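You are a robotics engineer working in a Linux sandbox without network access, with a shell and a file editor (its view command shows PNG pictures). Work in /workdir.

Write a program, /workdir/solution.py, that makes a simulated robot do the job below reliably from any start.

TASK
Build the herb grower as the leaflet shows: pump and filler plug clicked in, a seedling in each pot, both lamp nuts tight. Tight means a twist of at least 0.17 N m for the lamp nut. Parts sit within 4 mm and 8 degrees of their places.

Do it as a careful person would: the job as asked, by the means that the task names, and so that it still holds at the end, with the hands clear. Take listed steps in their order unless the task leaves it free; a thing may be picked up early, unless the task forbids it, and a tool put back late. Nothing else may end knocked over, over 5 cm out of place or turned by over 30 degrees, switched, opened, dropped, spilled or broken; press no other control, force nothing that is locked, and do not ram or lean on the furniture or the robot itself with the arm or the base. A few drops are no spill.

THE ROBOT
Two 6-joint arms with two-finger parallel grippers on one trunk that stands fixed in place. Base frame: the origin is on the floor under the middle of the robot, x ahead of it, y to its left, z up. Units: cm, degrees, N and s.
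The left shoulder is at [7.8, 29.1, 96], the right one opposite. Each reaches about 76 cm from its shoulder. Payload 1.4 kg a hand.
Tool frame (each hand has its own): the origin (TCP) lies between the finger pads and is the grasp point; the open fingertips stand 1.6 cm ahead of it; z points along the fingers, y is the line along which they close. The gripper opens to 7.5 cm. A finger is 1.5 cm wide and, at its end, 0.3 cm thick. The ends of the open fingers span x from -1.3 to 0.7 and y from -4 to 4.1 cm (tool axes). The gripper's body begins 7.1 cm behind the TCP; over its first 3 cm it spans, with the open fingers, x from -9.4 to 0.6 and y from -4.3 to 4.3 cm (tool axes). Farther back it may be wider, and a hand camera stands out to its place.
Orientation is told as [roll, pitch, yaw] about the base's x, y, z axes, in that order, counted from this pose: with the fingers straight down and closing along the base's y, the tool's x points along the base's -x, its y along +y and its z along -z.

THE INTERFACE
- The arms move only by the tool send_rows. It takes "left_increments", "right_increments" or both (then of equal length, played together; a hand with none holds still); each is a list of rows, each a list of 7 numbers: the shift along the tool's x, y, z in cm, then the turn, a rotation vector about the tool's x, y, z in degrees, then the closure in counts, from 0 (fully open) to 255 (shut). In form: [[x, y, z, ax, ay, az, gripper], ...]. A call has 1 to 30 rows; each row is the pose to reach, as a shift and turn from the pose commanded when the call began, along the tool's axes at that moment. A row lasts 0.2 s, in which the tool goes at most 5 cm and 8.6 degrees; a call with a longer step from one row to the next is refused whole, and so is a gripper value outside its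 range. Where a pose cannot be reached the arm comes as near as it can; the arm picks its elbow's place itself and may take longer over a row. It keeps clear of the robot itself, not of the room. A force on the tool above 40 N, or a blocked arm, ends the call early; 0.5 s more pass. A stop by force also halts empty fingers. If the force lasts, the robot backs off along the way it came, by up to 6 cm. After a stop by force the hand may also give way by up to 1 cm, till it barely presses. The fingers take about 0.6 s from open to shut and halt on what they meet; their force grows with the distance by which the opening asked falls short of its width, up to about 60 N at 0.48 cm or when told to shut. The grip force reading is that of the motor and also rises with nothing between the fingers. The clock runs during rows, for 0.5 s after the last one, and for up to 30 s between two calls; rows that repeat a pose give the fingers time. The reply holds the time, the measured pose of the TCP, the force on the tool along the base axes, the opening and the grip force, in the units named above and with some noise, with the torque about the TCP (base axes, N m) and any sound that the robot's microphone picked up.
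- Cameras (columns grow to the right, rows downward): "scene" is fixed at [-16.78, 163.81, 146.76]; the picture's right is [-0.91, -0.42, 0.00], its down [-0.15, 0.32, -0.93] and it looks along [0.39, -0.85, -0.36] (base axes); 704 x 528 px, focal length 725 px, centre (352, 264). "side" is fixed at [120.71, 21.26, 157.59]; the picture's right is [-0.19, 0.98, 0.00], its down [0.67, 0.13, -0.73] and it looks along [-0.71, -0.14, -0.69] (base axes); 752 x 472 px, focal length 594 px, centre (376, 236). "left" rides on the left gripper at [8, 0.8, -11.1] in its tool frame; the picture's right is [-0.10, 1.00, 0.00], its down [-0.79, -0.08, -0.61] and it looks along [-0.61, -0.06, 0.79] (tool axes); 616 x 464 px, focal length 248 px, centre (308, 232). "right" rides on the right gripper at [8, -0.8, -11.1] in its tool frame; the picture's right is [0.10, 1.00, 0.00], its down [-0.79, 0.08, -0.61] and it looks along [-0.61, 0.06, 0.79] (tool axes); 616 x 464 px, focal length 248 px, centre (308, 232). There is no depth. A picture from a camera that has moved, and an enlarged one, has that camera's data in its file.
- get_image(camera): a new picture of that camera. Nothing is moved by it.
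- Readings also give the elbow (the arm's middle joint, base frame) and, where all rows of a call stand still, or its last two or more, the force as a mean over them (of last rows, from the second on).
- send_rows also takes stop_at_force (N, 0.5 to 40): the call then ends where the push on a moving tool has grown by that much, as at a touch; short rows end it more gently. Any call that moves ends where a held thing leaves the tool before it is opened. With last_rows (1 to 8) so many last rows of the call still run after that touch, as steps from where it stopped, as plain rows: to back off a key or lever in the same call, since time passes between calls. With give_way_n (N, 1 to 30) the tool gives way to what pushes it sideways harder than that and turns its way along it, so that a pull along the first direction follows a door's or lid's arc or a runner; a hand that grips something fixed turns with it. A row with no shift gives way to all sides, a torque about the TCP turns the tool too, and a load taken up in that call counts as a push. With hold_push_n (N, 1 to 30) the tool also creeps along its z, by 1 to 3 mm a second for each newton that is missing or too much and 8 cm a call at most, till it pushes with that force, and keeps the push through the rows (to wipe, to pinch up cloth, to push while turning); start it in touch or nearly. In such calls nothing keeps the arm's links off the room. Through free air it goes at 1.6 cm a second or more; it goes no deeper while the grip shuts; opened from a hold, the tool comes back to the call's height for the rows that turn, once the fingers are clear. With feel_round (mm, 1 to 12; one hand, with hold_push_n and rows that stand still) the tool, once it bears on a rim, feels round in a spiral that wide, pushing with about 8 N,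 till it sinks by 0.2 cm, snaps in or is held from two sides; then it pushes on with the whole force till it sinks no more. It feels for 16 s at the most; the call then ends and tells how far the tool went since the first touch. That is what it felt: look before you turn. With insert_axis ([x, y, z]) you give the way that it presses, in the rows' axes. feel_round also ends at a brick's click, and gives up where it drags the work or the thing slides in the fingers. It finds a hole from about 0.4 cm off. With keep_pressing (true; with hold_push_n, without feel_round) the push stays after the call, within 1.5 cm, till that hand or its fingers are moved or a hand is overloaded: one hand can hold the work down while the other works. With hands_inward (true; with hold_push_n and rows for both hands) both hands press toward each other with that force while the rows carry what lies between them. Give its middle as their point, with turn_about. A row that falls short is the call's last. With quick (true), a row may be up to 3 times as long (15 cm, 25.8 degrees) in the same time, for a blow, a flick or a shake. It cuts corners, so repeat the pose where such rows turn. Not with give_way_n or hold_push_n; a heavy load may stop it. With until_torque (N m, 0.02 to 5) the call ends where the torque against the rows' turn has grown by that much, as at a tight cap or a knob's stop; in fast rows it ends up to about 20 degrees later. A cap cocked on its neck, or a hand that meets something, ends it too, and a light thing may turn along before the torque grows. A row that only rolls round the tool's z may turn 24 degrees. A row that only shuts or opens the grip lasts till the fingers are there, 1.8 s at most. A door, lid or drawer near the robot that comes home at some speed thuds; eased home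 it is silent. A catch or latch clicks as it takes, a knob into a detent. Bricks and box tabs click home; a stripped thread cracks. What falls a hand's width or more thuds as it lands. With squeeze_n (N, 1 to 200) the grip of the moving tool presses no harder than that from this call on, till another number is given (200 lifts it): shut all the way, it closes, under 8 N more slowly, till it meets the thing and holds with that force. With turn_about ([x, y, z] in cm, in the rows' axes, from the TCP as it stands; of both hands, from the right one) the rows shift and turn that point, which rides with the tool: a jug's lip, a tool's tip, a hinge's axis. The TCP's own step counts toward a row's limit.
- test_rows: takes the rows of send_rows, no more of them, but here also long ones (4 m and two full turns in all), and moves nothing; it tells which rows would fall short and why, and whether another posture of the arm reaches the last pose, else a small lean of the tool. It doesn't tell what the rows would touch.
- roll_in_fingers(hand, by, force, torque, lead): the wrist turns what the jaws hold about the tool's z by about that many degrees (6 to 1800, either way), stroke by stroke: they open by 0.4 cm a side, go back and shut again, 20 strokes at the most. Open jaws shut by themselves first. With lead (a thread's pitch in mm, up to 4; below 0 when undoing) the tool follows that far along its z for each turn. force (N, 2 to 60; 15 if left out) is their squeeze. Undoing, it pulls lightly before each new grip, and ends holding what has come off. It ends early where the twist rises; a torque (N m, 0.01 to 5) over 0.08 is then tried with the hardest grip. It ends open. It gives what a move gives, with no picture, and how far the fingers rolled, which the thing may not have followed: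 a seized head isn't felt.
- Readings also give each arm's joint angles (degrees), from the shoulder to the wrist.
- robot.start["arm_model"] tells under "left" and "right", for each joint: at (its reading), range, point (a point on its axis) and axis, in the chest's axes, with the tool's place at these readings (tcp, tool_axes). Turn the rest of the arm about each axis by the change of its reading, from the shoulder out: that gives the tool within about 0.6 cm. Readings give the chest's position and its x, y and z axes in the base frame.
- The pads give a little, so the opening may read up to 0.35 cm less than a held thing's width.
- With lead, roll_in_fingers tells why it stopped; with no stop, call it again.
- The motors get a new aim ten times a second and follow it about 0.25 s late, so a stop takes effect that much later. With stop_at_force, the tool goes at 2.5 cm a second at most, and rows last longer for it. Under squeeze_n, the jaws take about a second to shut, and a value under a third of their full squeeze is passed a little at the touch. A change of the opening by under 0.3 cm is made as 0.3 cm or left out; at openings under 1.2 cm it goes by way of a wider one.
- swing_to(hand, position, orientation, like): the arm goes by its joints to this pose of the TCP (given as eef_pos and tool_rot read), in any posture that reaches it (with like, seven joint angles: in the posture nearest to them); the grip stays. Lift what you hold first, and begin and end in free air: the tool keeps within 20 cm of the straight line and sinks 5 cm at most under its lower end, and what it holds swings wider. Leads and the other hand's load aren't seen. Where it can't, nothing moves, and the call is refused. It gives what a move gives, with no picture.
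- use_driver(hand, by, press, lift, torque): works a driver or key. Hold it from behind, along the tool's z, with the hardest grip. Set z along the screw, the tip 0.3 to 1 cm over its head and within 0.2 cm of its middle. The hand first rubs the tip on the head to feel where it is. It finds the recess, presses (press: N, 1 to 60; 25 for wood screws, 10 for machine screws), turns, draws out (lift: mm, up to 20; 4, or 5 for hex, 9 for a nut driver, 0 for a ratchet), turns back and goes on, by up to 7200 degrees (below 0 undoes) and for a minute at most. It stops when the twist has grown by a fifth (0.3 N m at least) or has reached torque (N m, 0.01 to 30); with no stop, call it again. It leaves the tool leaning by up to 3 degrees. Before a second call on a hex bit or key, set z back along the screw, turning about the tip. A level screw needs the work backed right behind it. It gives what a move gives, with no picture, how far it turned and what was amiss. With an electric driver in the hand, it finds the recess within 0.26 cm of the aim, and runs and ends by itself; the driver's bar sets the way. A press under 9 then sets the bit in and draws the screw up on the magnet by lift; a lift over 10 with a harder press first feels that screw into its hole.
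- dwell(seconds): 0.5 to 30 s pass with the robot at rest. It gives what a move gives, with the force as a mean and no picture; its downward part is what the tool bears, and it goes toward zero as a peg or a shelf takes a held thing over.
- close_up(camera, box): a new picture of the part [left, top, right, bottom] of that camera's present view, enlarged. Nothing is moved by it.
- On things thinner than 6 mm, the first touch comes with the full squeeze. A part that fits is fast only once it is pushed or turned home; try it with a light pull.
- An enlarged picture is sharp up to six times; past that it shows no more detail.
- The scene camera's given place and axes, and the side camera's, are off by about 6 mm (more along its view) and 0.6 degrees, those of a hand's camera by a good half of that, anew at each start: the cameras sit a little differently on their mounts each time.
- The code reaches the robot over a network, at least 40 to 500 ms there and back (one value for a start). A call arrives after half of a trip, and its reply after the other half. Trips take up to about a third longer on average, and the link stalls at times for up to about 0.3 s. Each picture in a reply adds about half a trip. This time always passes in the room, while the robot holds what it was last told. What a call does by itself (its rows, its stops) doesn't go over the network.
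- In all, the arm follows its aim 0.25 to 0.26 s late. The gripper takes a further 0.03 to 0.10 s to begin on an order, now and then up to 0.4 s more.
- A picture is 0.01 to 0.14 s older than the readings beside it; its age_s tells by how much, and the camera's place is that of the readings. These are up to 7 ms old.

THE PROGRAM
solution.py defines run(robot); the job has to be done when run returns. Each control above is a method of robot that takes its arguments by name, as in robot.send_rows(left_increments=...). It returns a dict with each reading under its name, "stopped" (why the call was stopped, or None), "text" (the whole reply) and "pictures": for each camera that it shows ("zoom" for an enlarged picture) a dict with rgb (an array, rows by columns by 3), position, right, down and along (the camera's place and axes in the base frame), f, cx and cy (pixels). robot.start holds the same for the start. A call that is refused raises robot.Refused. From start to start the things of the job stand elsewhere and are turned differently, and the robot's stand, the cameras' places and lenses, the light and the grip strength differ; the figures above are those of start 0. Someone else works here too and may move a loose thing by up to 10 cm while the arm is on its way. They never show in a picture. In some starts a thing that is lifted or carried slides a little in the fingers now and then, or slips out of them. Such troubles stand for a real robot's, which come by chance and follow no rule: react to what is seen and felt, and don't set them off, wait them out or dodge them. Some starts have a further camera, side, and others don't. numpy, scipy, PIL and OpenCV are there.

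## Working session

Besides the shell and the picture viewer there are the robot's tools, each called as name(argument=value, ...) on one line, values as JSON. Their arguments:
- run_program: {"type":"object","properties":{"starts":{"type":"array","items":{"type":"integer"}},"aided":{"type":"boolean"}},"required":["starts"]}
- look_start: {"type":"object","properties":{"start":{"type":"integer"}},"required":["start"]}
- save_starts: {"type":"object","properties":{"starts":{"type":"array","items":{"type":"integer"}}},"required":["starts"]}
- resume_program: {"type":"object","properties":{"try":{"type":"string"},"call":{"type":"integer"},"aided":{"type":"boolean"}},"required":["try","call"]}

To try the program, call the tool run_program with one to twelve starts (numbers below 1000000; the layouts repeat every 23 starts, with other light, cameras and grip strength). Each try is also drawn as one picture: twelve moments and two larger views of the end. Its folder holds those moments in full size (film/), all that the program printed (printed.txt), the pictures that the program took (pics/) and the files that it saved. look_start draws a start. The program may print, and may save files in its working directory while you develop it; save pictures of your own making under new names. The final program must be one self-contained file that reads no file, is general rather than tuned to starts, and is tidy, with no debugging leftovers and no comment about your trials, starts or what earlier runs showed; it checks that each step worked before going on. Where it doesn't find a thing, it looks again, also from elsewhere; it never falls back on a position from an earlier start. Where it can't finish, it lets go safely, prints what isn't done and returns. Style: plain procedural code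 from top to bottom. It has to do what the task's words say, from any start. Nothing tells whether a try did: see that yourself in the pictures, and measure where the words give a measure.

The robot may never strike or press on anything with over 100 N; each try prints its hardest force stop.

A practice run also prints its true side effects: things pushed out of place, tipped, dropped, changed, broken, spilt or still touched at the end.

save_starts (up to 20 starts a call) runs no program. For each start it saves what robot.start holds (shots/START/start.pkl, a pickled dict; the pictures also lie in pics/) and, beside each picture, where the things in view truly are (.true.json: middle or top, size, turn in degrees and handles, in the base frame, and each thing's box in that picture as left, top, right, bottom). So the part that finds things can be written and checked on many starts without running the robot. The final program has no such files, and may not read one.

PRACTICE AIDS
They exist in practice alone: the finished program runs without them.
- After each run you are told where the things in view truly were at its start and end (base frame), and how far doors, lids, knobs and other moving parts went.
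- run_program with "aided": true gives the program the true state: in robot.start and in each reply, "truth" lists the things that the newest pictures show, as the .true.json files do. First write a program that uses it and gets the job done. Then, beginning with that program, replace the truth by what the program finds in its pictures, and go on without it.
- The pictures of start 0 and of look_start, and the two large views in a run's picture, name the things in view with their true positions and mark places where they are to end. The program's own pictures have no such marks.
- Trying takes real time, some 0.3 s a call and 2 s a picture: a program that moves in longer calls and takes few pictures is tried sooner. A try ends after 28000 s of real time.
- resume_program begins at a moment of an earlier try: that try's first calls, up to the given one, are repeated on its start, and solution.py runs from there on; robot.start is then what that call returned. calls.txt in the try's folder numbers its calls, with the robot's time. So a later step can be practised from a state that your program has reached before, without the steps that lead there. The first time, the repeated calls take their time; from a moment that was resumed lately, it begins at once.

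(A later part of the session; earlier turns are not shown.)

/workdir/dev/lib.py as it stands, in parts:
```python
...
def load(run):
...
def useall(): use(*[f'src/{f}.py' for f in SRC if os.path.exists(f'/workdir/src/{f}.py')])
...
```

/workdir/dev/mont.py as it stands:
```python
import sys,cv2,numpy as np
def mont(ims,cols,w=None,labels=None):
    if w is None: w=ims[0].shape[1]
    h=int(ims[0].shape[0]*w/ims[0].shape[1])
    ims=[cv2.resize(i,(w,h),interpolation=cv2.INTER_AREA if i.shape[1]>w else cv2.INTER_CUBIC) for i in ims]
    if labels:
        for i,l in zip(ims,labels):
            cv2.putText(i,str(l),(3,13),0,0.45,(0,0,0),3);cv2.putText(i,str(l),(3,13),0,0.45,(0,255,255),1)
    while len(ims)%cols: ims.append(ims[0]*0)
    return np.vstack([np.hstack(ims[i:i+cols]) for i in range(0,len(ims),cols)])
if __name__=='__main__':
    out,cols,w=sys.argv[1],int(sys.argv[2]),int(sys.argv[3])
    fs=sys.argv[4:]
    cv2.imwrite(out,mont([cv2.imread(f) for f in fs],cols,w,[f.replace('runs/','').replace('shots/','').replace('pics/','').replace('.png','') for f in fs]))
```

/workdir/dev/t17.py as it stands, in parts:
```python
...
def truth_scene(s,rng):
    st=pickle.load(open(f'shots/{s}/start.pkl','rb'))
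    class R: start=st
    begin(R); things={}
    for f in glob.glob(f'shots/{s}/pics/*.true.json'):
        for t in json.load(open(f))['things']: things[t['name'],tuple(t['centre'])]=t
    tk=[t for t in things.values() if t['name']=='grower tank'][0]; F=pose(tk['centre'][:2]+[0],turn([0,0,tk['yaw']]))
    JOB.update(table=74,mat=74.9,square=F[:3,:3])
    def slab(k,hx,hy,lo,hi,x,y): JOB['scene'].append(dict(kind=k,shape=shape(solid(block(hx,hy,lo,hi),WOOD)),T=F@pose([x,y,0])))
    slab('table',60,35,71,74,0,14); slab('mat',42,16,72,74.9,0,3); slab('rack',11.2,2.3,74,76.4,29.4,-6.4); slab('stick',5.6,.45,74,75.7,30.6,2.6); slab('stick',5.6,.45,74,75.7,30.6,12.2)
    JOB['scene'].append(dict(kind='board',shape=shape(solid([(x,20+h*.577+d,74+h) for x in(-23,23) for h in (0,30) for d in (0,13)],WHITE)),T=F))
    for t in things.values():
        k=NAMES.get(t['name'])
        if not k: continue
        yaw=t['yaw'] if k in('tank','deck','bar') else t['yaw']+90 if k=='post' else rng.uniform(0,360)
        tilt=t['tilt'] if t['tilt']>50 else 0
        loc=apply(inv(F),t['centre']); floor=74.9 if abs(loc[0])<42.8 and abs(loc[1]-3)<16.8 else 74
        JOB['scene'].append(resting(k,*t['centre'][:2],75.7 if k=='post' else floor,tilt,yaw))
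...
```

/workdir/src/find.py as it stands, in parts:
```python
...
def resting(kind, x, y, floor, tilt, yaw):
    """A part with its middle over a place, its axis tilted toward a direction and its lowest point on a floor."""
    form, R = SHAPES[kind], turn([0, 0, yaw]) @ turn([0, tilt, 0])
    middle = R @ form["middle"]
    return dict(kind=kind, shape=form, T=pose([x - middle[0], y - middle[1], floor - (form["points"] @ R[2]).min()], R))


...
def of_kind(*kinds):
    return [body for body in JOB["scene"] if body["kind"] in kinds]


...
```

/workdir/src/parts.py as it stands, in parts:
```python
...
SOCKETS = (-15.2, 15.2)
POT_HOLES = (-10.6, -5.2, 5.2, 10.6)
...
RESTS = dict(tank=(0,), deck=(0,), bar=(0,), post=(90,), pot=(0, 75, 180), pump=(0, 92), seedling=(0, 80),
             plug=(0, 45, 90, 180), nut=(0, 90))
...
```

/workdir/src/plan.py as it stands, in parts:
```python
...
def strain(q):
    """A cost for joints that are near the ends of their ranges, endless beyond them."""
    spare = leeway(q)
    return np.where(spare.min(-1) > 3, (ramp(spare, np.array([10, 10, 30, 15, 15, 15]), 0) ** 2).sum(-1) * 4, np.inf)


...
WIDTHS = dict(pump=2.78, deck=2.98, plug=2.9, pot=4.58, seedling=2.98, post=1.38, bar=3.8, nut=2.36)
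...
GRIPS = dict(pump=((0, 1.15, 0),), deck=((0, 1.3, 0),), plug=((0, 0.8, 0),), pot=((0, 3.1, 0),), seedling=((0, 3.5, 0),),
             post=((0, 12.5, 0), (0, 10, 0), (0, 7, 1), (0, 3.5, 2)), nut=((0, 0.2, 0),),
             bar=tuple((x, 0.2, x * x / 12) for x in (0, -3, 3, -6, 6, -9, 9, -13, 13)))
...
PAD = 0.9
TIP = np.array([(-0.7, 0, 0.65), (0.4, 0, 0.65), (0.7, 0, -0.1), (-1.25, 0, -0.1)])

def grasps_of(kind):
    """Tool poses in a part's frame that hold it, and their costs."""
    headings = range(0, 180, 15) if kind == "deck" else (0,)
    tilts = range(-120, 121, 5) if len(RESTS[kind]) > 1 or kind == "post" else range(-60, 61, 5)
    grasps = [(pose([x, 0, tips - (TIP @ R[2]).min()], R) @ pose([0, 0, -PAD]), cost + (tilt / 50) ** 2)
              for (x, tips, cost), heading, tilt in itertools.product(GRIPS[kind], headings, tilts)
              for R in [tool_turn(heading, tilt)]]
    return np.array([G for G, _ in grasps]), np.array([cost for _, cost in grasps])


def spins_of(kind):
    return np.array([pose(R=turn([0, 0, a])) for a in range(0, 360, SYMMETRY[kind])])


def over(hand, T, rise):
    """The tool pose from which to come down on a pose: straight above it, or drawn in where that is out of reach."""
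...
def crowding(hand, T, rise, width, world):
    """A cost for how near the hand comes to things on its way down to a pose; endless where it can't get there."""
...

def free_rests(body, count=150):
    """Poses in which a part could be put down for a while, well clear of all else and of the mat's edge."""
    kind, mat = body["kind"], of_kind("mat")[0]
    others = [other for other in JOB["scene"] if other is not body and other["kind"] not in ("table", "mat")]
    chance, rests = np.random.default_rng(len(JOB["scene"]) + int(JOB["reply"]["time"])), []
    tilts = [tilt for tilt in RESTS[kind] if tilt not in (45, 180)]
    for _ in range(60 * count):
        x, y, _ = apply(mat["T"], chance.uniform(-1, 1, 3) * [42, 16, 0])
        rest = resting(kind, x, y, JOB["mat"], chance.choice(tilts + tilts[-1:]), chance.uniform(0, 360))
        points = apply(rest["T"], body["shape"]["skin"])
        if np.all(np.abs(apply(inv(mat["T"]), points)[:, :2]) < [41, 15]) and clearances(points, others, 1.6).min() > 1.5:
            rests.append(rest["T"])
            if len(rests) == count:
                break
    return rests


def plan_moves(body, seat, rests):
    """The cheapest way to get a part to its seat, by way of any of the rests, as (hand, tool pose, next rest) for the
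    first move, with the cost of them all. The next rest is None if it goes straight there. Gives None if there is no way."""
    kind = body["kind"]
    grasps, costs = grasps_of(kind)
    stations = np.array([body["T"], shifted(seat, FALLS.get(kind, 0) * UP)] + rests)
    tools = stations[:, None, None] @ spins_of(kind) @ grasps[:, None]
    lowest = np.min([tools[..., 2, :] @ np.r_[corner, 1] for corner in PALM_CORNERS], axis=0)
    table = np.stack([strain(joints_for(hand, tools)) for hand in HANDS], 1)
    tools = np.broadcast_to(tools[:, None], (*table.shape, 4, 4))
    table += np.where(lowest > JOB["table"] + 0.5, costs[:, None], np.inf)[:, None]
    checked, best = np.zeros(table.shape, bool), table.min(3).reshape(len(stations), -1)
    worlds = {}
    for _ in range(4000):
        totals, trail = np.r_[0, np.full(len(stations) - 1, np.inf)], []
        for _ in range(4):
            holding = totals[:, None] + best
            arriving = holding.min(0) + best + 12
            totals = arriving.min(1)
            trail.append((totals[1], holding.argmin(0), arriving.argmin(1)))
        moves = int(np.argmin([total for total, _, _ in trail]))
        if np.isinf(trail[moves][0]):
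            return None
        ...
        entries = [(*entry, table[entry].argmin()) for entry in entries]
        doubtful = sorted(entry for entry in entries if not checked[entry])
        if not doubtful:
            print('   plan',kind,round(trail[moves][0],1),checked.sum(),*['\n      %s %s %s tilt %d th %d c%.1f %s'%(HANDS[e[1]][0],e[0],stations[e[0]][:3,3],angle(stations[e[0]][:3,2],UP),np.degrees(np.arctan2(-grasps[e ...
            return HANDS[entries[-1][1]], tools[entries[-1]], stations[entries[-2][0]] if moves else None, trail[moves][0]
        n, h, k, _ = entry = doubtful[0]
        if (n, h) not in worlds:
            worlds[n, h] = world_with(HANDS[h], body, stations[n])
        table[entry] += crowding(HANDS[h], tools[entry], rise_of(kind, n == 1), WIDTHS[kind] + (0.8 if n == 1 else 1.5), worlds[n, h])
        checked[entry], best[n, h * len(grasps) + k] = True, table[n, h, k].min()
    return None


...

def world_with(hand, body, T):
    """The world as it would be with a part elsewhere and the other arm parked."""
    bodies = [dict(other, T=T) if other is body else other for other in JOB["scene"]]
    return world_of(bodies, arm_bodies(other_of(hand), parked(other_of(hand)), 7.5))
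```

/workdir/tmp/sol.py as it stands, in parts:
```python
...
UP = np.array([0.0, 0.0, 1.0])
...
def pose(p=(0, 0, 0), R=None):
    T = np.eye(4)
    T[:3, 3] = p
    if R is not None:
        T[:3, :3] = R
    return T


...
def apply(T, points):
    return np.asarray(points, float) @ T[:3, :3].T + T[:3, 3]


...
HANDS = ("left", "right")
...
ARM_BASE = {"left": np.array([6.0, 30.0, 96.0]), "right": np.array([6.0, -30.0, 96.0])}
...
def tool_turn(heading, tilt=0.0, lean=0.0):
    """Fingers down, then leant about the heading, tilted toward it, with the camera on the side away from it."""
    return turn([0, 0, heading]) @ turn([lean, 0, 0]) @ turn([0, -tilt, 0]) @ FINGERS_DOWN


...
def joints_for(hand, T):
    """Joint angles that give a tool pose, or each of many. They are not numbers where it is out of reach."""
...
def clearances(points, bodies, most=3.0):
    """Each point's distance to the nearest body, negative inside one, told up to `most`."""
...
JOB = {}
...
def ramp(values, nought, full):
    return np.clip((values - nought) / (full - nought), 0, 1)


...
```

View /workdir/tmp/g.png

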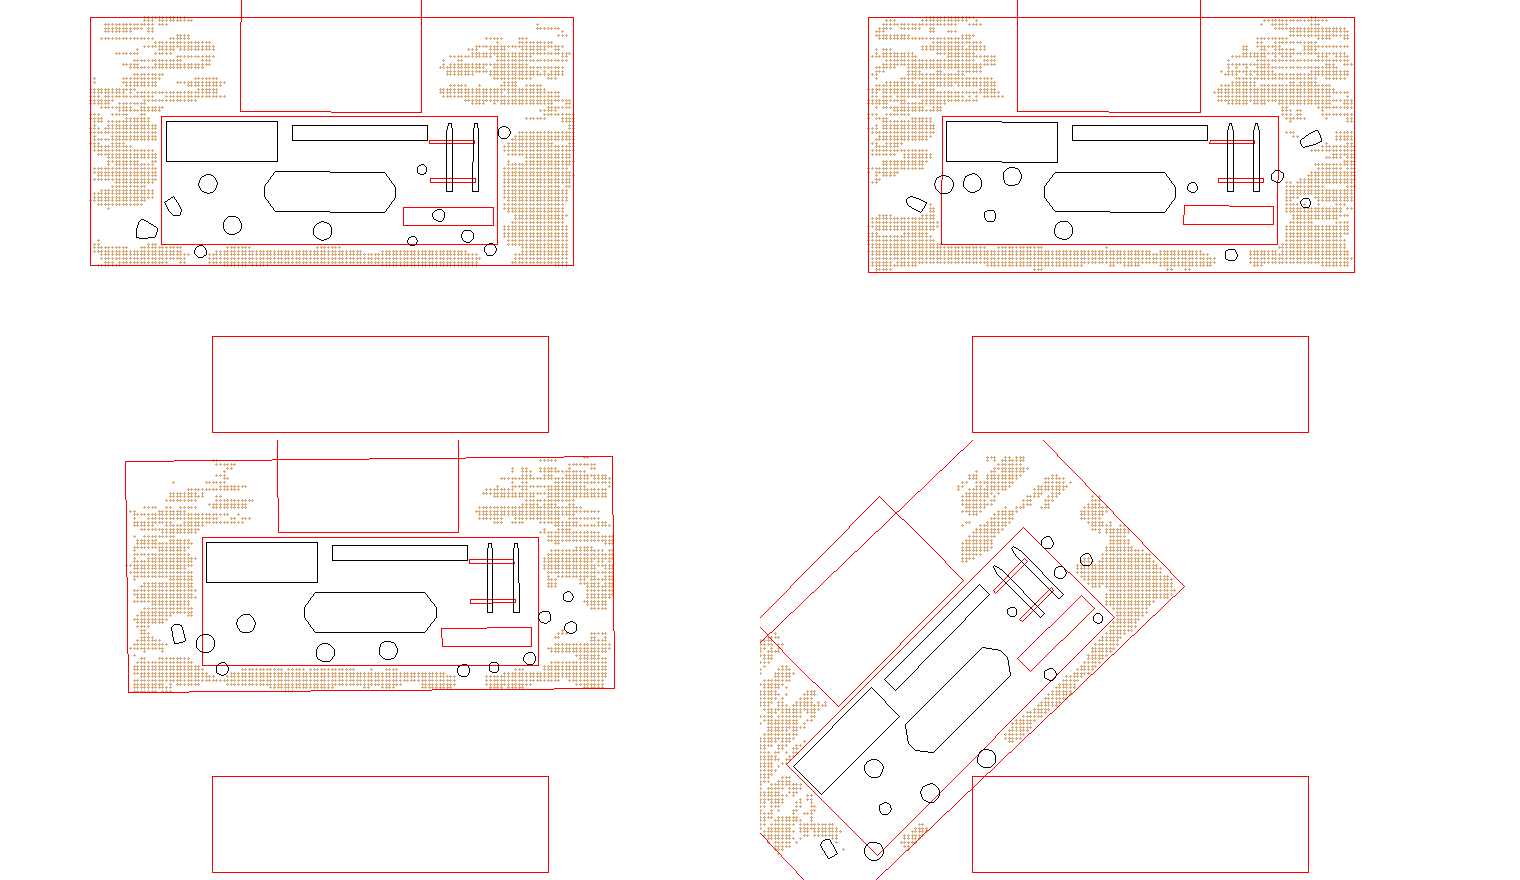

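```bash
cd /workdir && python - <<'EOF'
import re
s=open('src/plan.py').read()
a=s.index('def free_rests'); b=s.index('def plan_moves')
s=s[:a]+'''def free_rests(body, count=200):
    """Poses in which a part could be put down for a while, on the mat or the table, well clear of edges and all else."""
    kind, mat = body["kind"], of_kind("mat")[0]
    chance, rests = np.random.default_rng(int(JOB["reply"]["time"])), []
    tilts = [tilt for tilt in RESTS[kind] if tilt not in (45, 180)]
    for _ in range(60 * count):
        place = apply(mat["T"], chance.uniform(-1, 1, 3) * [58, 22, 0] + JOB["table"] * UP)
        floor = "mat" if clearances(place[None], [mat])[0] < 0 else "table"
        T = resting(kind, *place[:2], JOB[floor], chance.choice(tilts + tilts[-1:]), chance.uniform(0, 360))["T"]
        points = apply(T, body["shape"]["skin"])
        rim = cv2.convexHull(np.float32([apply(one["T"], one["shape"]["points"])[:, :2] for one in of_kind(floor)]))
        if all(cv2.pointPolygonTest(rim, point[:2], True) > (1 if floor == "mat" else 4) for point in points[::3]) and \\
                clearances(points, [one for one in JOB["scene"] if one is not body and one["kind"] not in ("table", floor)], 1.6).min() > 1.5:
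            rests.append(T)
            if len(rests) == count:
                break
    return rests


'''+s[b:]
s=s.replace('''    checked, best = np.zeros(table.shape, bool), table.min(3).reshape(len(stations), -1)
    worlds = {}
    for _ in range(4000):
        totals''','''    checked, feared, worlds = np.zeros(table.shape, bool), 0, {}
    for count in range(3000):
        if count % 20 == 0:
            feared += 0.5
            table[~checked] += 0.5
            best = table.min(3).reshape(len(stations), -1)
        totals''')
s=s.replace('''WIDTHS[kind] + (0.8 if n == 1 else 1.5), worlds[n, h])
''','''WIDTHS[kind] + (0.8 if n == 1 else 1.5), worlds[n, h]) - feared
''')
s=s.replace('''    table += np.where(lowest > JOB["table"] + 0.5, costs[:, None], np.inf)[:, None]
''','''    table += np.where(lowest > JOB["table"] + 0.5, costs[:, None], np.inf)[:, None]
    table += np.array([[ramp(math.dist(T[:2, 3], ARM_BASE[hand][:2]), 45, 80) * 5 for hand in HANDS] for T in stations])[..., None, None]
''')
open('src/plan.py','w').write(s)
s=open('dev/t17.py').read()
s=s.replace("slab('table',60,35,71,74,0,14)","slab('table',60,31,71,74,0,12)")
open('dev/t17.py','w').write(s)
EOF
OMP_NUM_THREADS=1 python dev/t17.py v 0
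```

```text
   plan pump 35.5 142 
      l 0 [50.25 52.1  76.38] tilt 91 th -40 c2.7 [ 30.  37. 126. -34. -12.  -9.] 
      l 33 [44.91 42.72 74.9 ] tilt 0 th -40 c2.6 [ 39.  49. 102.  31. -40.  87.] 
      l 33 [44.91 42.72 74.9 ] tilt 0 th 5 c1.5 [ 14.  41.  96.  44.  -5. -98.] 
      l 1 [52.  12.5 75.3] tilt 0 th 5 c4.7 [-24.  59.  61.  60.  -5. -96.]
   plan deck 21.8 81 
      l 0 [64.5 39.5 74.9] tilt 0 th 29 c4.6 [ 7. 68. 47. 37. 11. 20.] 
      l 1 [52.  12.5 80.2] tilt 0 th 29 c5.2 [-26.  44.  80.  39.  24.  52.]
   plan plug 18.0 100 
      l 0 [37.  44.8 74. ] tilt 0 th 5 c1.3 [ 24.  36. 109.  30.  -1. -17.] 
      l 1 [52.   12.5  82.67] tilt 0 th 5 c4.7 [-18.  56.  51.  73.   5.  93.]
   plan pot 19.0 84 
      l 0 [42.2 14.3 74.9] tilt 0 th 20 c1.3 [-24.  30. 111.  20.   6.  17.] 
      l 1 [52.    1.9  78.35] tilt 0 th 20 c5.7 [-31.  59.  51.  51.  -5. -13.]
   plan pot 19.6 80 
      l 0 [43.65 59.77 75.41] tilt 75 th -20 c1.9 [ 33.  35. 136. -45.  13.   9.] 
      l 1 [52.    7.3  78.35] tilt 0 th -20 c5.7 [-15.  52.  69.  53. -19. 106.]
   plan pot 17.8 103 
      l 0 [43.6 36.9 74.9] tilt 0 th 0 c1.1 [16. 40. 94. 46.  0. 52.] 
      l 1 [52.   17.7  78.35] tilt 0 th 0 c4.7 [-11.  60.  49.  71.   0.  56.]
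   plan pot 18.4 111 
      l 0 [54.  43.  74.9] tilt 0 th 10 c1.8 [16. 61. 55. 58.  7. 43.] 
      l 1 [52.   23.1  78.35] tilt 0 th 10 c4.6 [ -9.  49.  68.  55.  -6. -35.]
   plan seedling 22.4 62 
      l 0 [ 37.6 -27.7  74. ] tilt 0 th 45 c5.1 [-61.  70.  48.  17.  -0.  -0.] 
      l 1 [52.   23.1  79.05] tilt 0 th 45 c5.3 [ -0.  28. 111.   6. -30. -35.]
   plan seedling 21.7 86 
      l 0 [ 41.  -22.   74.9] tilt 0 th 40 c4.3 [-59.  66.  51.  25.  13.  16.] 
      l 1 [52.   17.7  79.05] tilt 0 th 40 c5.3 [-24.  39.  87.  37.  37.  63.]
   plan seedling 20.4 80 
      r 0 [ 46.2 -14.8  74.9] tilt 0 th 29 c1.5 [ 27.  36. 100.  31. -27. -63.] 
      r 1 [52.    7.3  79.05] tilt 0 th 29 c6.9 [38. 62. 44. 44.  3.  6.]
   plan seedling 22.4 79 
      r 0 [ 66.8 -31.1  74. ] tilt 0 th 35 c4.0 [-4. 67. 48. 33. 15. 22.] 
      r 1 [52.    1.9  79.05] tilt 0 th 35 c6.4 [33. 47. 74. 24.  7. 10.]
   plan nut 27.7 31 
      l 0 [ 57.6 -10.5  74.9] tilt 0 th 45 c10.4 [-43.  82.  27.  32.  25.  28.] 
      l 1 [52.   27.7  93.13] tilt 0 th 45 c5.3 [  6.  20.  95.  33. -33. -41.]
   plan nut 27.7 31 
      l 0 [ 57.6 -10.5  74.9] tilt 0 th 45 c10.4 [-43.  82.  27.  32.  25.  28.] 
      l 1 [52.   27.7  93.13] tilt 0 th 45 c5.3 [  6.  20.  95.  33. -33. -41.]
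0 pump l36(3s) deck l22(2s) plug l18(2s) pot l19(1s) pot l20(0s) pot l18(2s) pot l18(2s) seed l22(2s) seed l22(2s) seed r20(2s) seed r22(1s) post NONE(3s) post NONE(6s) bar NONE(3s) nut l28(1s)
```

```bash
cd /workdir && cat > dev/t19.py <<'EOF'
from lib import *
useall()
exec(open('dev/t17.py').read().split("if __name__")[0].split('useall()')[1])
s=sys.argv[1]
truth_scene(s,np.random.default_rng(int(s))); tank=of_kind('tank')[0]['T']
for kind,x,z in [('pump',0,.4),('deck',0,5.3),('plug',0,7.77)]+[('pot',x,3.15) for x in POT_HOLES[::-1]]+[('seedling',x,3.45) for x in POT_HOLES]:
    L=[b for b in of_kind(kind) if not b.get('done')]
    if L: L[0].update(T=tank@pose([x,0,z]),done=True)
b=of_kind('post')[0]; G,C=grasps_of('post')
def show(T,seated):
  for h in HANDS:
    w=world_with(h,b,T)
    for gi in range(4):
        o=[]
        for g in G[49*gi:49*gi+49]:
            th=round(np.degrees(np.arctan2(-g[2,0],-g[2,2])))
            c=[(strain(joints_for(h,T@S@g)),crowding(h,T@S@g,5.5,2.5,w)) for S in spins_of('post') if np.isfinite(strain(joints_for(h,T@S@g)))]
            if c: c=min(c,key=sum); o.append('%d:%.0f/%.0f'%(th,*c))
        print(h,gi,*o)
show(b['T'],0)
for x in SOCKETS: print('seat',x); show(tank@pose([x,0,2]),1)
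print(len(free_rests(b)))
EOF
OMP_NUM_THREADS=1 python dev/t19.py 0
```

```text
left 0
left 1 -120:1/inf -115:2/inf
left 2 -120:0/inf -115:0/inf -110:0/inf -105:0/inf -100:1/inf
left 3 -120:0/inf -115:0/inf -110:0/inf -105:0/inf -100:0/inf -95:0/inf -90:0/inf -85:1/inf 110:2/inf 115:0/inf 120:0/inf
right 0 -120:0/inf -115:0/inf -110:0/inf -105:1/inf -100:2/inf 115:1/inf 120:0/3
right 1 -120:2/inf -115:1/inf -110:0/inf -105:1/inf -100:2/inf 105:3/inf 110:0/inf 115:0/3 120:0/3
right 2 -110:2/inf -105:2/inf -100:3/inf 105:2/3 110:0/3 115:0/3 120:0/3
right 3 100:0/3 105:0/3 110:0/3 115:0/3 120:0/3
seat -15.2
left 0 -40:2/inf -35:1/inf -30:1/inf -25:1/inf -20:2/inf -15:1/inf -10:1/inf -5:1/inf 0:1/inf 5:0/inf 10:0/3 15:0/3 20:0/3 25:0/3 30:0/3 35:0/3 40:0/3 45:0/3 50:0/3 55:0/3 60:0/3 65:0/3 70:0/3 75:0/3 80:0/3 85:0/3
left 1 -50:2/inf -45:1/inf -40:1/inf -35:0/inf -30:2/inf -25:1/inf -20:0/inf -15:0/3 -10:0/3 -5:0/3 0:0/3 5:0/4 10:0/3 15:0/3 20:0/3 25:0/3 30:0/3 35:0/3 40:0/3 45:0/3 50:0/3 55:0/3 60:0/3 65:0/3 70:0/3 75:0/3 80:0/3 85:3/3
left 2 -55:2/inf -50:1/inf -45:0/inf -40:0/3 -35:0/3 -30:0/3 -25:0/3 -20:0/3 -15:0/inf -10:0/inf -5:0/inf 0:0/inf 5:0/inf 10:0/inf 15:0/inf 20:0/inf 25:0/inf 30:0/inf 35:0/inf 40:0/inf 45:0/inf 50:0/3 55:0/3 60:0/3 65:0/3 70:0/3 75:0/3 80:1/3
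left 3 -55:1/inf -50:0/inf -45:2/inf -40:0/inf -35:0/inf -30:0/inf -25:0/inf -20:0/inf -15:0/inf -10:0/inf -5:0/inf 0:0/inf 5:0/inf 10:0/inf 15:0/inf 20:0/inf 25:0/inf 30:0/inf 35:0/inf 40:0/inf 45:0/inf 50:0/inf 55:1/inf 60:4/inf 65:0/inf 70:0/inf 75:0/inf
right 0
right 1
right 2
right 3
seat 15.2
left 0 30:1/inf 35:0/3 40:0/3 45:0/3 50:0/3 55:0/3 60:0/3 65:0/3 70:0/3 75:0/3 80:0/3 85:0/3 90:0/3 95:1/3
left 1 30:0/5 35:0/3 40:0/3 45:0/3 50:0/3 55:0/3 60:0/3 65:0/3 70:0/3 75:0/3 80:0/3 85:0/3 90:0/3 95:1/3
left 2 25:1/inf 30:2/inf 35:0/inf 40:0/inf 45:0/inf 50:0/3 55:0/3 60:0/3 65:0/3 70:0/3 75:0/3 80:0/3 85:0/3 90:0/inf 95:2/inf
left 3 25:0/inf 30:1/inf 35:0/inf 40:0/inf 45:0/inf 50:0/inf 55:0/inf 60:0/inf 65:0/inf 70:0/inf 75:0/inf 80:0/inf 85:0/inf 90:0/inf
right 0 -60:2/3 -55:1/3 -50:1/3 -45:1/3 -40:1/3 -35:1/3 -30:1/3 -25:1/3 -20:1/4 -15:2/inf -10:5/inf 20:3/inf 25:0/4 30:0/3 35:0/3 40:0/3 45:0/3 50:0/3 55:0/3 60:0/3 65:0/3 70:0/3 75:0/3 80:0/3 85:0/3 90:0/3 95:2/3
right 1 -60:2/3 -55:1/3 -50:1/3 -45:1/3 -40:1/3 -35:1/3 -30:1/3 -25:1/3 -20:1/3 -15:2/inf -10:2/inf 20:1/inf 25:0/3 30:0/3 35:0/3 40:0/3 45:0/3 50:0/3 55:0/3 60:0/3 65:0/3 70:0/3 75:0/3 80:0/3 85:0/3 90:0/3
right 2 -60:2/3 -55:1/3 -50:1/3 -45:1/3 -40:1/3 -35:1/3 -30:1/3 -25:1/3 -20:1/3 -15:2/inf -10:2/inf 15:3/inf 20:0/inf 25:0/inf 30:0/inf 35:0/inf 40:0/inf 45:0/inf 50:0/3 55:0/3 60:0/3 65:0/3 70:0/3 75:0/3 80:0/3 85:0/3 90:1/inf
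right 3 -60:2/inf -55:1/inf -50:1/inf -45:1/inf -40:1/inf -35:1/inf -30:1/inf -25:1/inf -20:1/inf -15:2/inf -10:2/inf 15:1/inf 20:0/inf 25:0/inf 30:0/inf 35:0/inf 40:0/inf 45:0/inf 50:0/inf 55:0/inf 60:0/inf 65:0/inf 70:0/inf 75:0/inf 80:0/inf 85:0/inf 90:0/inf
200
```

```bash
cd /workdir && python - <<'EOF'
s=open('src/plan.py').read()
a=s.index('def grasps_of'); b=s.index('def spins_of')
s=s[:a]+'''def grasps_of(kind):
    """Tool poses in a part's frame that hold it, and their costs."""
    headings = dict(deck=range(0, 180, 15), bar=(0, -12, 12, -24, 24)).get(kind, (0,))
    tilts = range(-60, 61, 5) if kind in ("deck", "bar") else range(-135, 136, 5)
    grasps, costs = [], []
    for (x, tips, cost), heading, tilt in itertools.product(GRIPS[kind], headings, tilts):
        R = tool_turn(heading, tilt)
        if kind == "post":
            x = np.sign(tilt) * (0.42 - (np.sign(tilt) * TIP @ R[0]).max())
        grasps.append(pose([x, 0, tips - (TIP @ R[2]).min()], R) @ pose([0, 0, -PAD]))
        costs.append(cost + (tilt / 50) ** 2 + (kind == "bar") * abs(heading) / 6)
    return np.array(grasps), np.array(costs)


'''+s[b:]
s=s.replace('''    checked, feared, worlds''','''    if kind == "bar":
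        table[1, :, np.abs(grasps[:, 0, 1]) > 0.01] = np.inf
    checked, feared, worlds''')
s=s.replace('''WIDTHS[kind] + (0.8 if n == 1 else 1.5), worlds''','''opening_for(kind, n == 1), worlds''')
s=s.replace('''def world_with(''','''def opening_for(kind, seated):
    return WIDTHS[kind] + (0.8 if seated else 3.2 if kind == "bar" else 1.5)


def world_with(''')
open('src/plan.py','w').write(s)
s=open('dev/t17.py').read()
s=s.replace("p[3]>26","p[3]>32")
open('dev/t17.py','w').write(s)
EOF
export OMP_NUM_THREADS=1; python dev/t17.py v 0 | tail -28 & python dev/t17.py v 3 | tail -30 > tmp/o3; wait; cat tmp/o3
```

```text
   plan seedling 21.7 86 
      l 0 [ 41.  -22.   74.9] tilt 0 th 40 c4.3 [-59.  66.  51.  25.  13.  16.] 
      l 1 [52.   17.7  79.05] tilt 0 th 40 c5.3 [-24.  39.  87.  37.  37.  63.]
   plan seedling 20.4 80 
      r 0 [ 46.2 -14.8  74.9] tilt 0 th 29 c1.5 [ 27.  36. 100.  31. -27. -63.] 
      r 1 [52.    7.3  79.05] tilt 0 th 29 c6.9 [38. 62. 44. 44.  3.  6.]
   plan seedling 22.4 79 
      r 0 [ 66.8 -31.1  74. ] tilt 0 th 35 c4.0 [-4. 67. 48. 33. 15. 22.] 
      r 1 [52.    1.9  79.05] tilt 0 th 35 c6.4 [33. 47. 74. 24.  7. 10.]
   plan post 56.3 96 
      r 0 [ 52.03 -17.5   76.39] tilt 90 th 130 c10.5 [ 16.  44. 101.  -3. -11. -13.] 
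      r 129 [41.4  18.25 75.59] tilt 90 th 130 c13.1 [53. 72. 46. 24. 11. 14.] 
      l 129 [41.4  18.25 75.59] tilt 90 th 55 c3.4 [ 17.  68.  61.  73. -27.  48.] 
      l 1 [52.  27.7 76.9] tilt 0 th 55 c5.4 [ -4.  10. 127. -12.   3.   2.]
   plan post 50.4 64 
      r 0 [ 52.03 -24.    76.39] tilt 90 th 115 c7.0 [ 6. 65. 52. 38. -3. -6.] 
      r 27 [ 40.58 -42.17  74.69] tilt 90 th 115 c7.5 [-11.  41. 102.  20.  18.  45.] 
      r 27 [ 40.58 -42.17  74.69] tilt 90 th 75 c4.5 [-0. 72. 46. 74. -9. 37.] 
      r 1 [52.  -2.7 76.9] tilt 0 th 75 c7.5 [ 42.  34. 118. -43. -41. -13.]
   plan bar 57.3 60 
      l 0 [66.8  5.  74.9] tilt 0 th 50 c15.1 [ -9.  82.  28.  36. -40. -44.] 
      l 127 [54.66 39.03 74.9 ] tilt 0 th 50 c10.9 [ 28.  42. 111.  -7. -39. -43.] 
      l 127 [54.66 39.03 74.9 ] tilt 0 th -25 c2.5 [ 23.  55.  83.  36. -24. 106.] 
      l 1 [52.   12.5  91.85] tilt 0 th -25 c4.9 [ -8.  45.  59.  72. -25.  98.]
   plan nut 27.7 31 
      l 0 [ 57.6 -10.5  74.9] tilt 0 th 45 c10.4 [-43.  82.  27.  32.  25.  28.] 
      l 1 [52.   27.7  93.13] tilt 0 th 45 c5.3 [  6.  20.  95.  33. -33. -41.]
0 pump l36(3s) deck l22(2s) plug l18(1s) pot l19(2s) pot l20(1s) pot l18(3s) pot l18(3s) seed l22(2s) seed l22(2s) seed r20(2s) seed r22(2s) post r56(3s) post r50(3s) bar l57(6s) nut l28(0s)
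      l 1 [57.    7.7  78.35] tilt 0 th 25 c6.1 [-22.  59.  52.  46.  -9. -21.]
   plan pot 19.5 91 
      l 0 [54.2 33.5 74.9] tilt 0 th 20 c1.8 [  5.  47.  80.  36. -10. -30.] 
      l 1 [57.   13.1  78.35] tilt 0 th 20 c5.7 [-17.  59.  50.  53.  -9. -26.]
   plan seedling 22.6 81 
      l 0 [ 42.4 -20.9  74. ] tilt 0 th 40 c4.4 [-58.  68.  49.  27.  17.  22.] 
      l 1 [57.   13.1  79.05] tilt 0 th 40 c6.2 [-26.  56.  57.  52.  38.  66.]
   plan seedling 21.5 65 
      r 0 [ 45.4 -37.4  74.9] tilt 0 th 40 c1.8 [ -0.  30. 114.  19. -37. -63.] 
      r 1 [57.    7.7  79.05] tilt 0 th 40 c7.6 [35. 64. 45. 32.  6.  7.]
   plan seedling 20.8 85 
      r 0 [ 53.2 -47.7  74. ] tilt 0 th 29 c2.3 [-16.  51.  75.  39. -26. -58.] 
      r 1 [57.   -2.7  79.05] tilt 0 th 29 c6.5 [27. 58. 51. 41.  9. 16.]
   plan seedling 20.4 87 
      r 0 [ 55.8 -41.2  74. ] tilt 0 th 25 c2.3 [-16.  54.  69.  42.  21.  53.] 
      r 1 [57.   -8.1  79.05] tilt 0 th 25 c6.1 [22. 58. 51. 48. 10. 21.]
   plan post 55.3 115 
      r 0 [ 57.02 -27.5   76.39] tilt 90 th 119 c10.0 [ 3. 55. 73. 22. -1. -2.] 
      r 131 [46.4   8.25 75.59] tilt 90 th 119 c11.5 [43. 70. 45. 38. 13. 24.] 
      l 131 [46.4   8.25 75.59] tilt 90 th 55 c3.5 [  1.  71.  55.  68. -32.  65.] 
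      l 1 [57.  17.7 76.9] tilt 0 th 55 c6.3 [-18.  26. 111. -11.  14.  10.]
   plan post 53.7 60 
      r 0 [ 57.02 -34.    76.39] tilt 90 th 125 c8.4 [-4. 69. 49. 28.  2.  3.] 
      r 70 [ 56.18 -35.14  75.59] tilt 90 th 125 c9.2 [-1. 65. 54. 62. 35. 92.] 
      r 70 [ 56.18 -35.14  75.59] tilt 90 th -70 c4.9 [  9.  67.  48.  68. -20. -99.] 
      r 1 [ 57.  -12.7  76.9] tilt 0 th -70 c7.2 [ -1.  72.  47.  64.  70. -87.]
   plan nut 25.7 23 
      l 0 [ 43.2 -28.5  74.9] tilt 0 th 55 c7.0 [-58.  77.  47.   2.   3.   2.] 
      l 1 [57.   17.7  93.13] tilt 0 th 55 c6.6 [ -5.  25.  95.  12. -32. -25.]
3 pump l58(2s) deck l24(1s) plug l21(1s) pot l21(2s) pot r21(2s) pot l19(2s) pot l19(2s) seed l23(2s) seed r21(1s) seed r21(2s) seed r20(2s) post r55(4s) post r54(3s) bar NONE(6s) nut l26(1s)
```

```bash
cd /workdir && cat > dev/t19.py <<'EOF'
from lib import *
useall()
exec(open('dev/t17.py').read().split("if __name__")[0].split('useall()')[1])
for s in sys.argv[1:]:
  truth_scene(s,np.random.default_rng(int(s))); tank=of_kind('tank')[0]['T']
  for kind,x,z in [('pump',0,.4),('deck',0,5.3),('plug',0,7.77)]+[('pot',x,3.15) for x in POT_HOLES[::-1]]+[('seedling',x,3.45) for x in POT_HOLES]+[('post',x,2) for x in SOCKETS]:
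    L=[b for b in of_kind(kind) if not b.get('done')]
    if L: L[0].update(T=tank@pose([x,0,z]),done=True)
  b=of_kind('bar')[0]; T=b['T']; print('start',s,T[:3,3],tank[:3,3])
  for h in HANDS:
    w=world_with(h,b,T)
    for x in (-15,-12,-8,-4,0,4,8,12,15):
      o=[]
      for hd in (0,10,15,20,25,30,35):
        c=[]
        for sg in (1,-1):
          for tilt in range(-70,71,5):
           for lean in (0,):
            R=tool_turn(hd*sg,tilt,lean); g=pose([x,0,0.2-(TIP@R[2]).min()],R)@pose([0,0,-PAD])
            for S in spins_of('bar'):
                st=strain(joints_for(h,T@S@g)) if S[0,0]>0 else strain(joints_for(h,T@pose([2*x,0,0])@S@g))
                if np.isfinite(st): c.append((min(99,crowding(h,T@S@g if S[0,0]>0 else T@pose([2*x,0,0])@S@g,3,7,w)),st,tilt))
        if c: c=min(c,key=lambda c:c[0]+c[1]); o.append('%d: %.0f/%.0f t%d |'%(hd,*c))
      if o: print(h,apply(T,[x,0,0])[:2],*o)
EOF
OMP_NUM_THREADS=1 python dev/t19.py 0 3; python - <<'EOF'
import json,glob
for s in range(23):
    th={}
    for f in glob.glob(f'/workdir/shots/{s}/pics/*.true.json'):
        for t in json.load(open(f))['things']: th[t['name']]=t
    print(s,*[(th[n]['centre'][:2],th[n]['yaw']) for n in ('grower tank','lamp bar','pot deck') if n in th])
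EOF
```

```text
start 0 [66.8  5.  74.9] [52.  12.5 74.9]
left [66.8 20. ] 20: 99/0 t70 | 25: 3/1 t50 | 30: 3/0 t50 | 35: 4/0 t45 |
left [66.8 17. ] 15: 99/1 t70 | 20: 99/0 t70 | 25: 3/1 t50 | 30: 4/0 t50 | 35: 4/0 t45 |
left [66.8 13. ] 15: 99/0 t70 | 20: 99/0 t70 | 25: 99/0 t60 | 30: 4/1 t45 | 35: 99/0 t50 |
left [66.8  9. ] 15: 99/0 t70 | 20: 99/0 t70 | 25: 4/2 t50 | 30: 5/0 t50 | 35: 99/0 t50 |
left [66.8  5. ] 15: 99/0 t70 | 20: 99/0 t70 | 25: 99/0 t65 | 30: 5/1 t50 | 35: 99/0 t55 |
left [66.8  1. ] 15: 99/2 t70 | 20: 99/0 t70 | 25: 99/0 t70 | 30: 99/0 t65 | 35: 99/0 t60 |
left [66.8 -3. ] 20: 99/1 t70 | 25: 99/0 t70 | 30: 99/0 t70 | 35: 99/0 t65 |
left [66.8 -7. ] 25: 99/1 t70 | 30: 99/0 t70 | 35: 99/0 t70 |
left [ 66.8 -10. ] 30: 99/3 t70 | 35: 99/1 t70 |
right [66.8  9. ] 30: 99/1 t70 | 35: 99/0 t70 |
right [66.8  5. ] 20: 99/3 t70 | 25: 99/0 t70 | 30: 99/0 t70 | 35: 99/0 t70 |
right [66.8  1. ] 20: 99/0 t70 | 25: 99/0 t70 | 30: 99/0 t65 | 35: 99/0 t60 |
right [66.8 -3. ] 15: 99/1 t70 | 20: 99/0 t70 | 25: 99/0 t65 | 30: 4/2 t50 | 35: 5/1 t50 |
right [66.8 -7. ] 15: 99/0 t70 | 20: 99/0 t70 | 25: 3/3 t50 | 30: 4/0 t50 | 35: 5/0 t50 |
right [ 66.8 -10. ] 15: 99/0 t70 | 20: 99/0 t70 | 25: 3/1 t50 | 30: 4/0 t50 | 35: 5/0 t50 |
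start 3 [71.8 -5.  74.9] [57.   2.5 74.9]
left [71.8 10. ] 30: 99/1 t70 | 35: 99/0 t70 |
left [71.8  7. ] 30: 99/2 t70 | 35: 99/0 t70 |
left [71.8  3. ] 35: 99/1 t70 |
right [71.8 -1. ] 35: 99/2 t70 |
right [71.8 -5. ] 30: 99/3 t70 | 35: 99/0 t70 |
right [71.8 -9. ] 30: 99/1 t70 | 35: 99/0 t70 |
right [ 71.8 -13. ] 30: 99/1 t70 | 35: 99/0 t70 |
right [ 71.8 -17. ] 30: 99/1 t70 | 35: 99/0 t70 |
right [ 71.8 -20. ] 30: 99/1 t70 | 35: 99/0 t70 |
0 ([52.0, 12.5], -90.0) ([66.8, 5.0], -90.0) ([64.5, 39.5], -90.0)
1 ([52.0, 7.5], -90.0) ([66.8, 0.0], -90.0) ([64.5, 34.5], -90.0)
2 ([52.0, 7.5], -90.0) ([66.8, 0.0], -90.0) ([64.5, 34.5], -90.0)
3 ([57.0, 2.5], -90.0) ([71.8, -5.0], -90.0) ([69.5, 29.5], -90.0)
4 ([52.0, 7.5], -90.0) ([66.8, 0.0], -90.0) ([64.5, 34.5], -90.0)
5 ([35.0, 45.6], -45.0) ([50.8, 50.8], -45.0) ([24.7, 73.5], -45.0)
6 ([51.9, 2.3], -89.0) ([66.8, 0.0], -90.0) ([64.5, 34.5], -90.0)
7 ([52.0, 17.5], -90.0) ([66.8, 10.0], -90.0) ([64.5, 44.5], -90.0)
8 ([52.0, 17.5], -90.0) ([66.8, 10.0], -90.0) ([64.5, 44.5], -90.0)
9 ([52.0, 17.5], -90.0) ([66.8, 10.0], -90.0) ([64.5, 44.5], -90.0)
10 ([52.0, 12.5], -90.0) ([66.8, 5.0], -90.0) ([64.5, 39.5], -90.0)
11 ([52.0, 7.5], -90.0) ([66.8, 0.0], -90.0) ([64.5, 34.5], -90.0)
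12 ([52.0, 7.5], -90.0) ([66.8, 0.0], -90.0) ([64.5, 34.5], -90.0)
13 ([52.0, 12.5], -90.0) ([66.8, 5.0], -90.0) ([64.5, 39.5], -90.0)
14 ([52.0, 7.5], -90.0) ([66.8, 0.0], -90.0) ([64.5, 34.5], -90.0)
15 ([52.0, 7.5], -90.0) ([66.8, 0.0], -90.0) ([64.5, 34.5], -90.0)
16 ([52.0, 17.5], -90.0) ([66.8, 10.0], -90.0) ([64.5, 44.5], -90.0)
17 ([52.0, 7.5], -90.0) ([66.8, 0.0], -90.0) ([64.5, 34.5], -90.0)
18 ([52.0, 12.5], -90.0) ([66.8, 5.0], -90.0) ([64.5, 39.5], -90.0)
19 ([52.0, 7.5], -90.0) ([66.8, 0.0], -90.0) ([64.5, 34.5], -90.0)
20 ([52.0, 2.5], -90.0) ([66.8, -5.0], -90.0) ([64.5, 29.5], -90.0)
21 ([47.0, 42.5], -90.0) ([61.8, 35.0], -90.0) ([59.5, 69.5], -90.0)
22 ([52.0, 7.5], -90.0) ([66.8, 0.0], -90.0) ([64.5, 34.5], -90.0)
```

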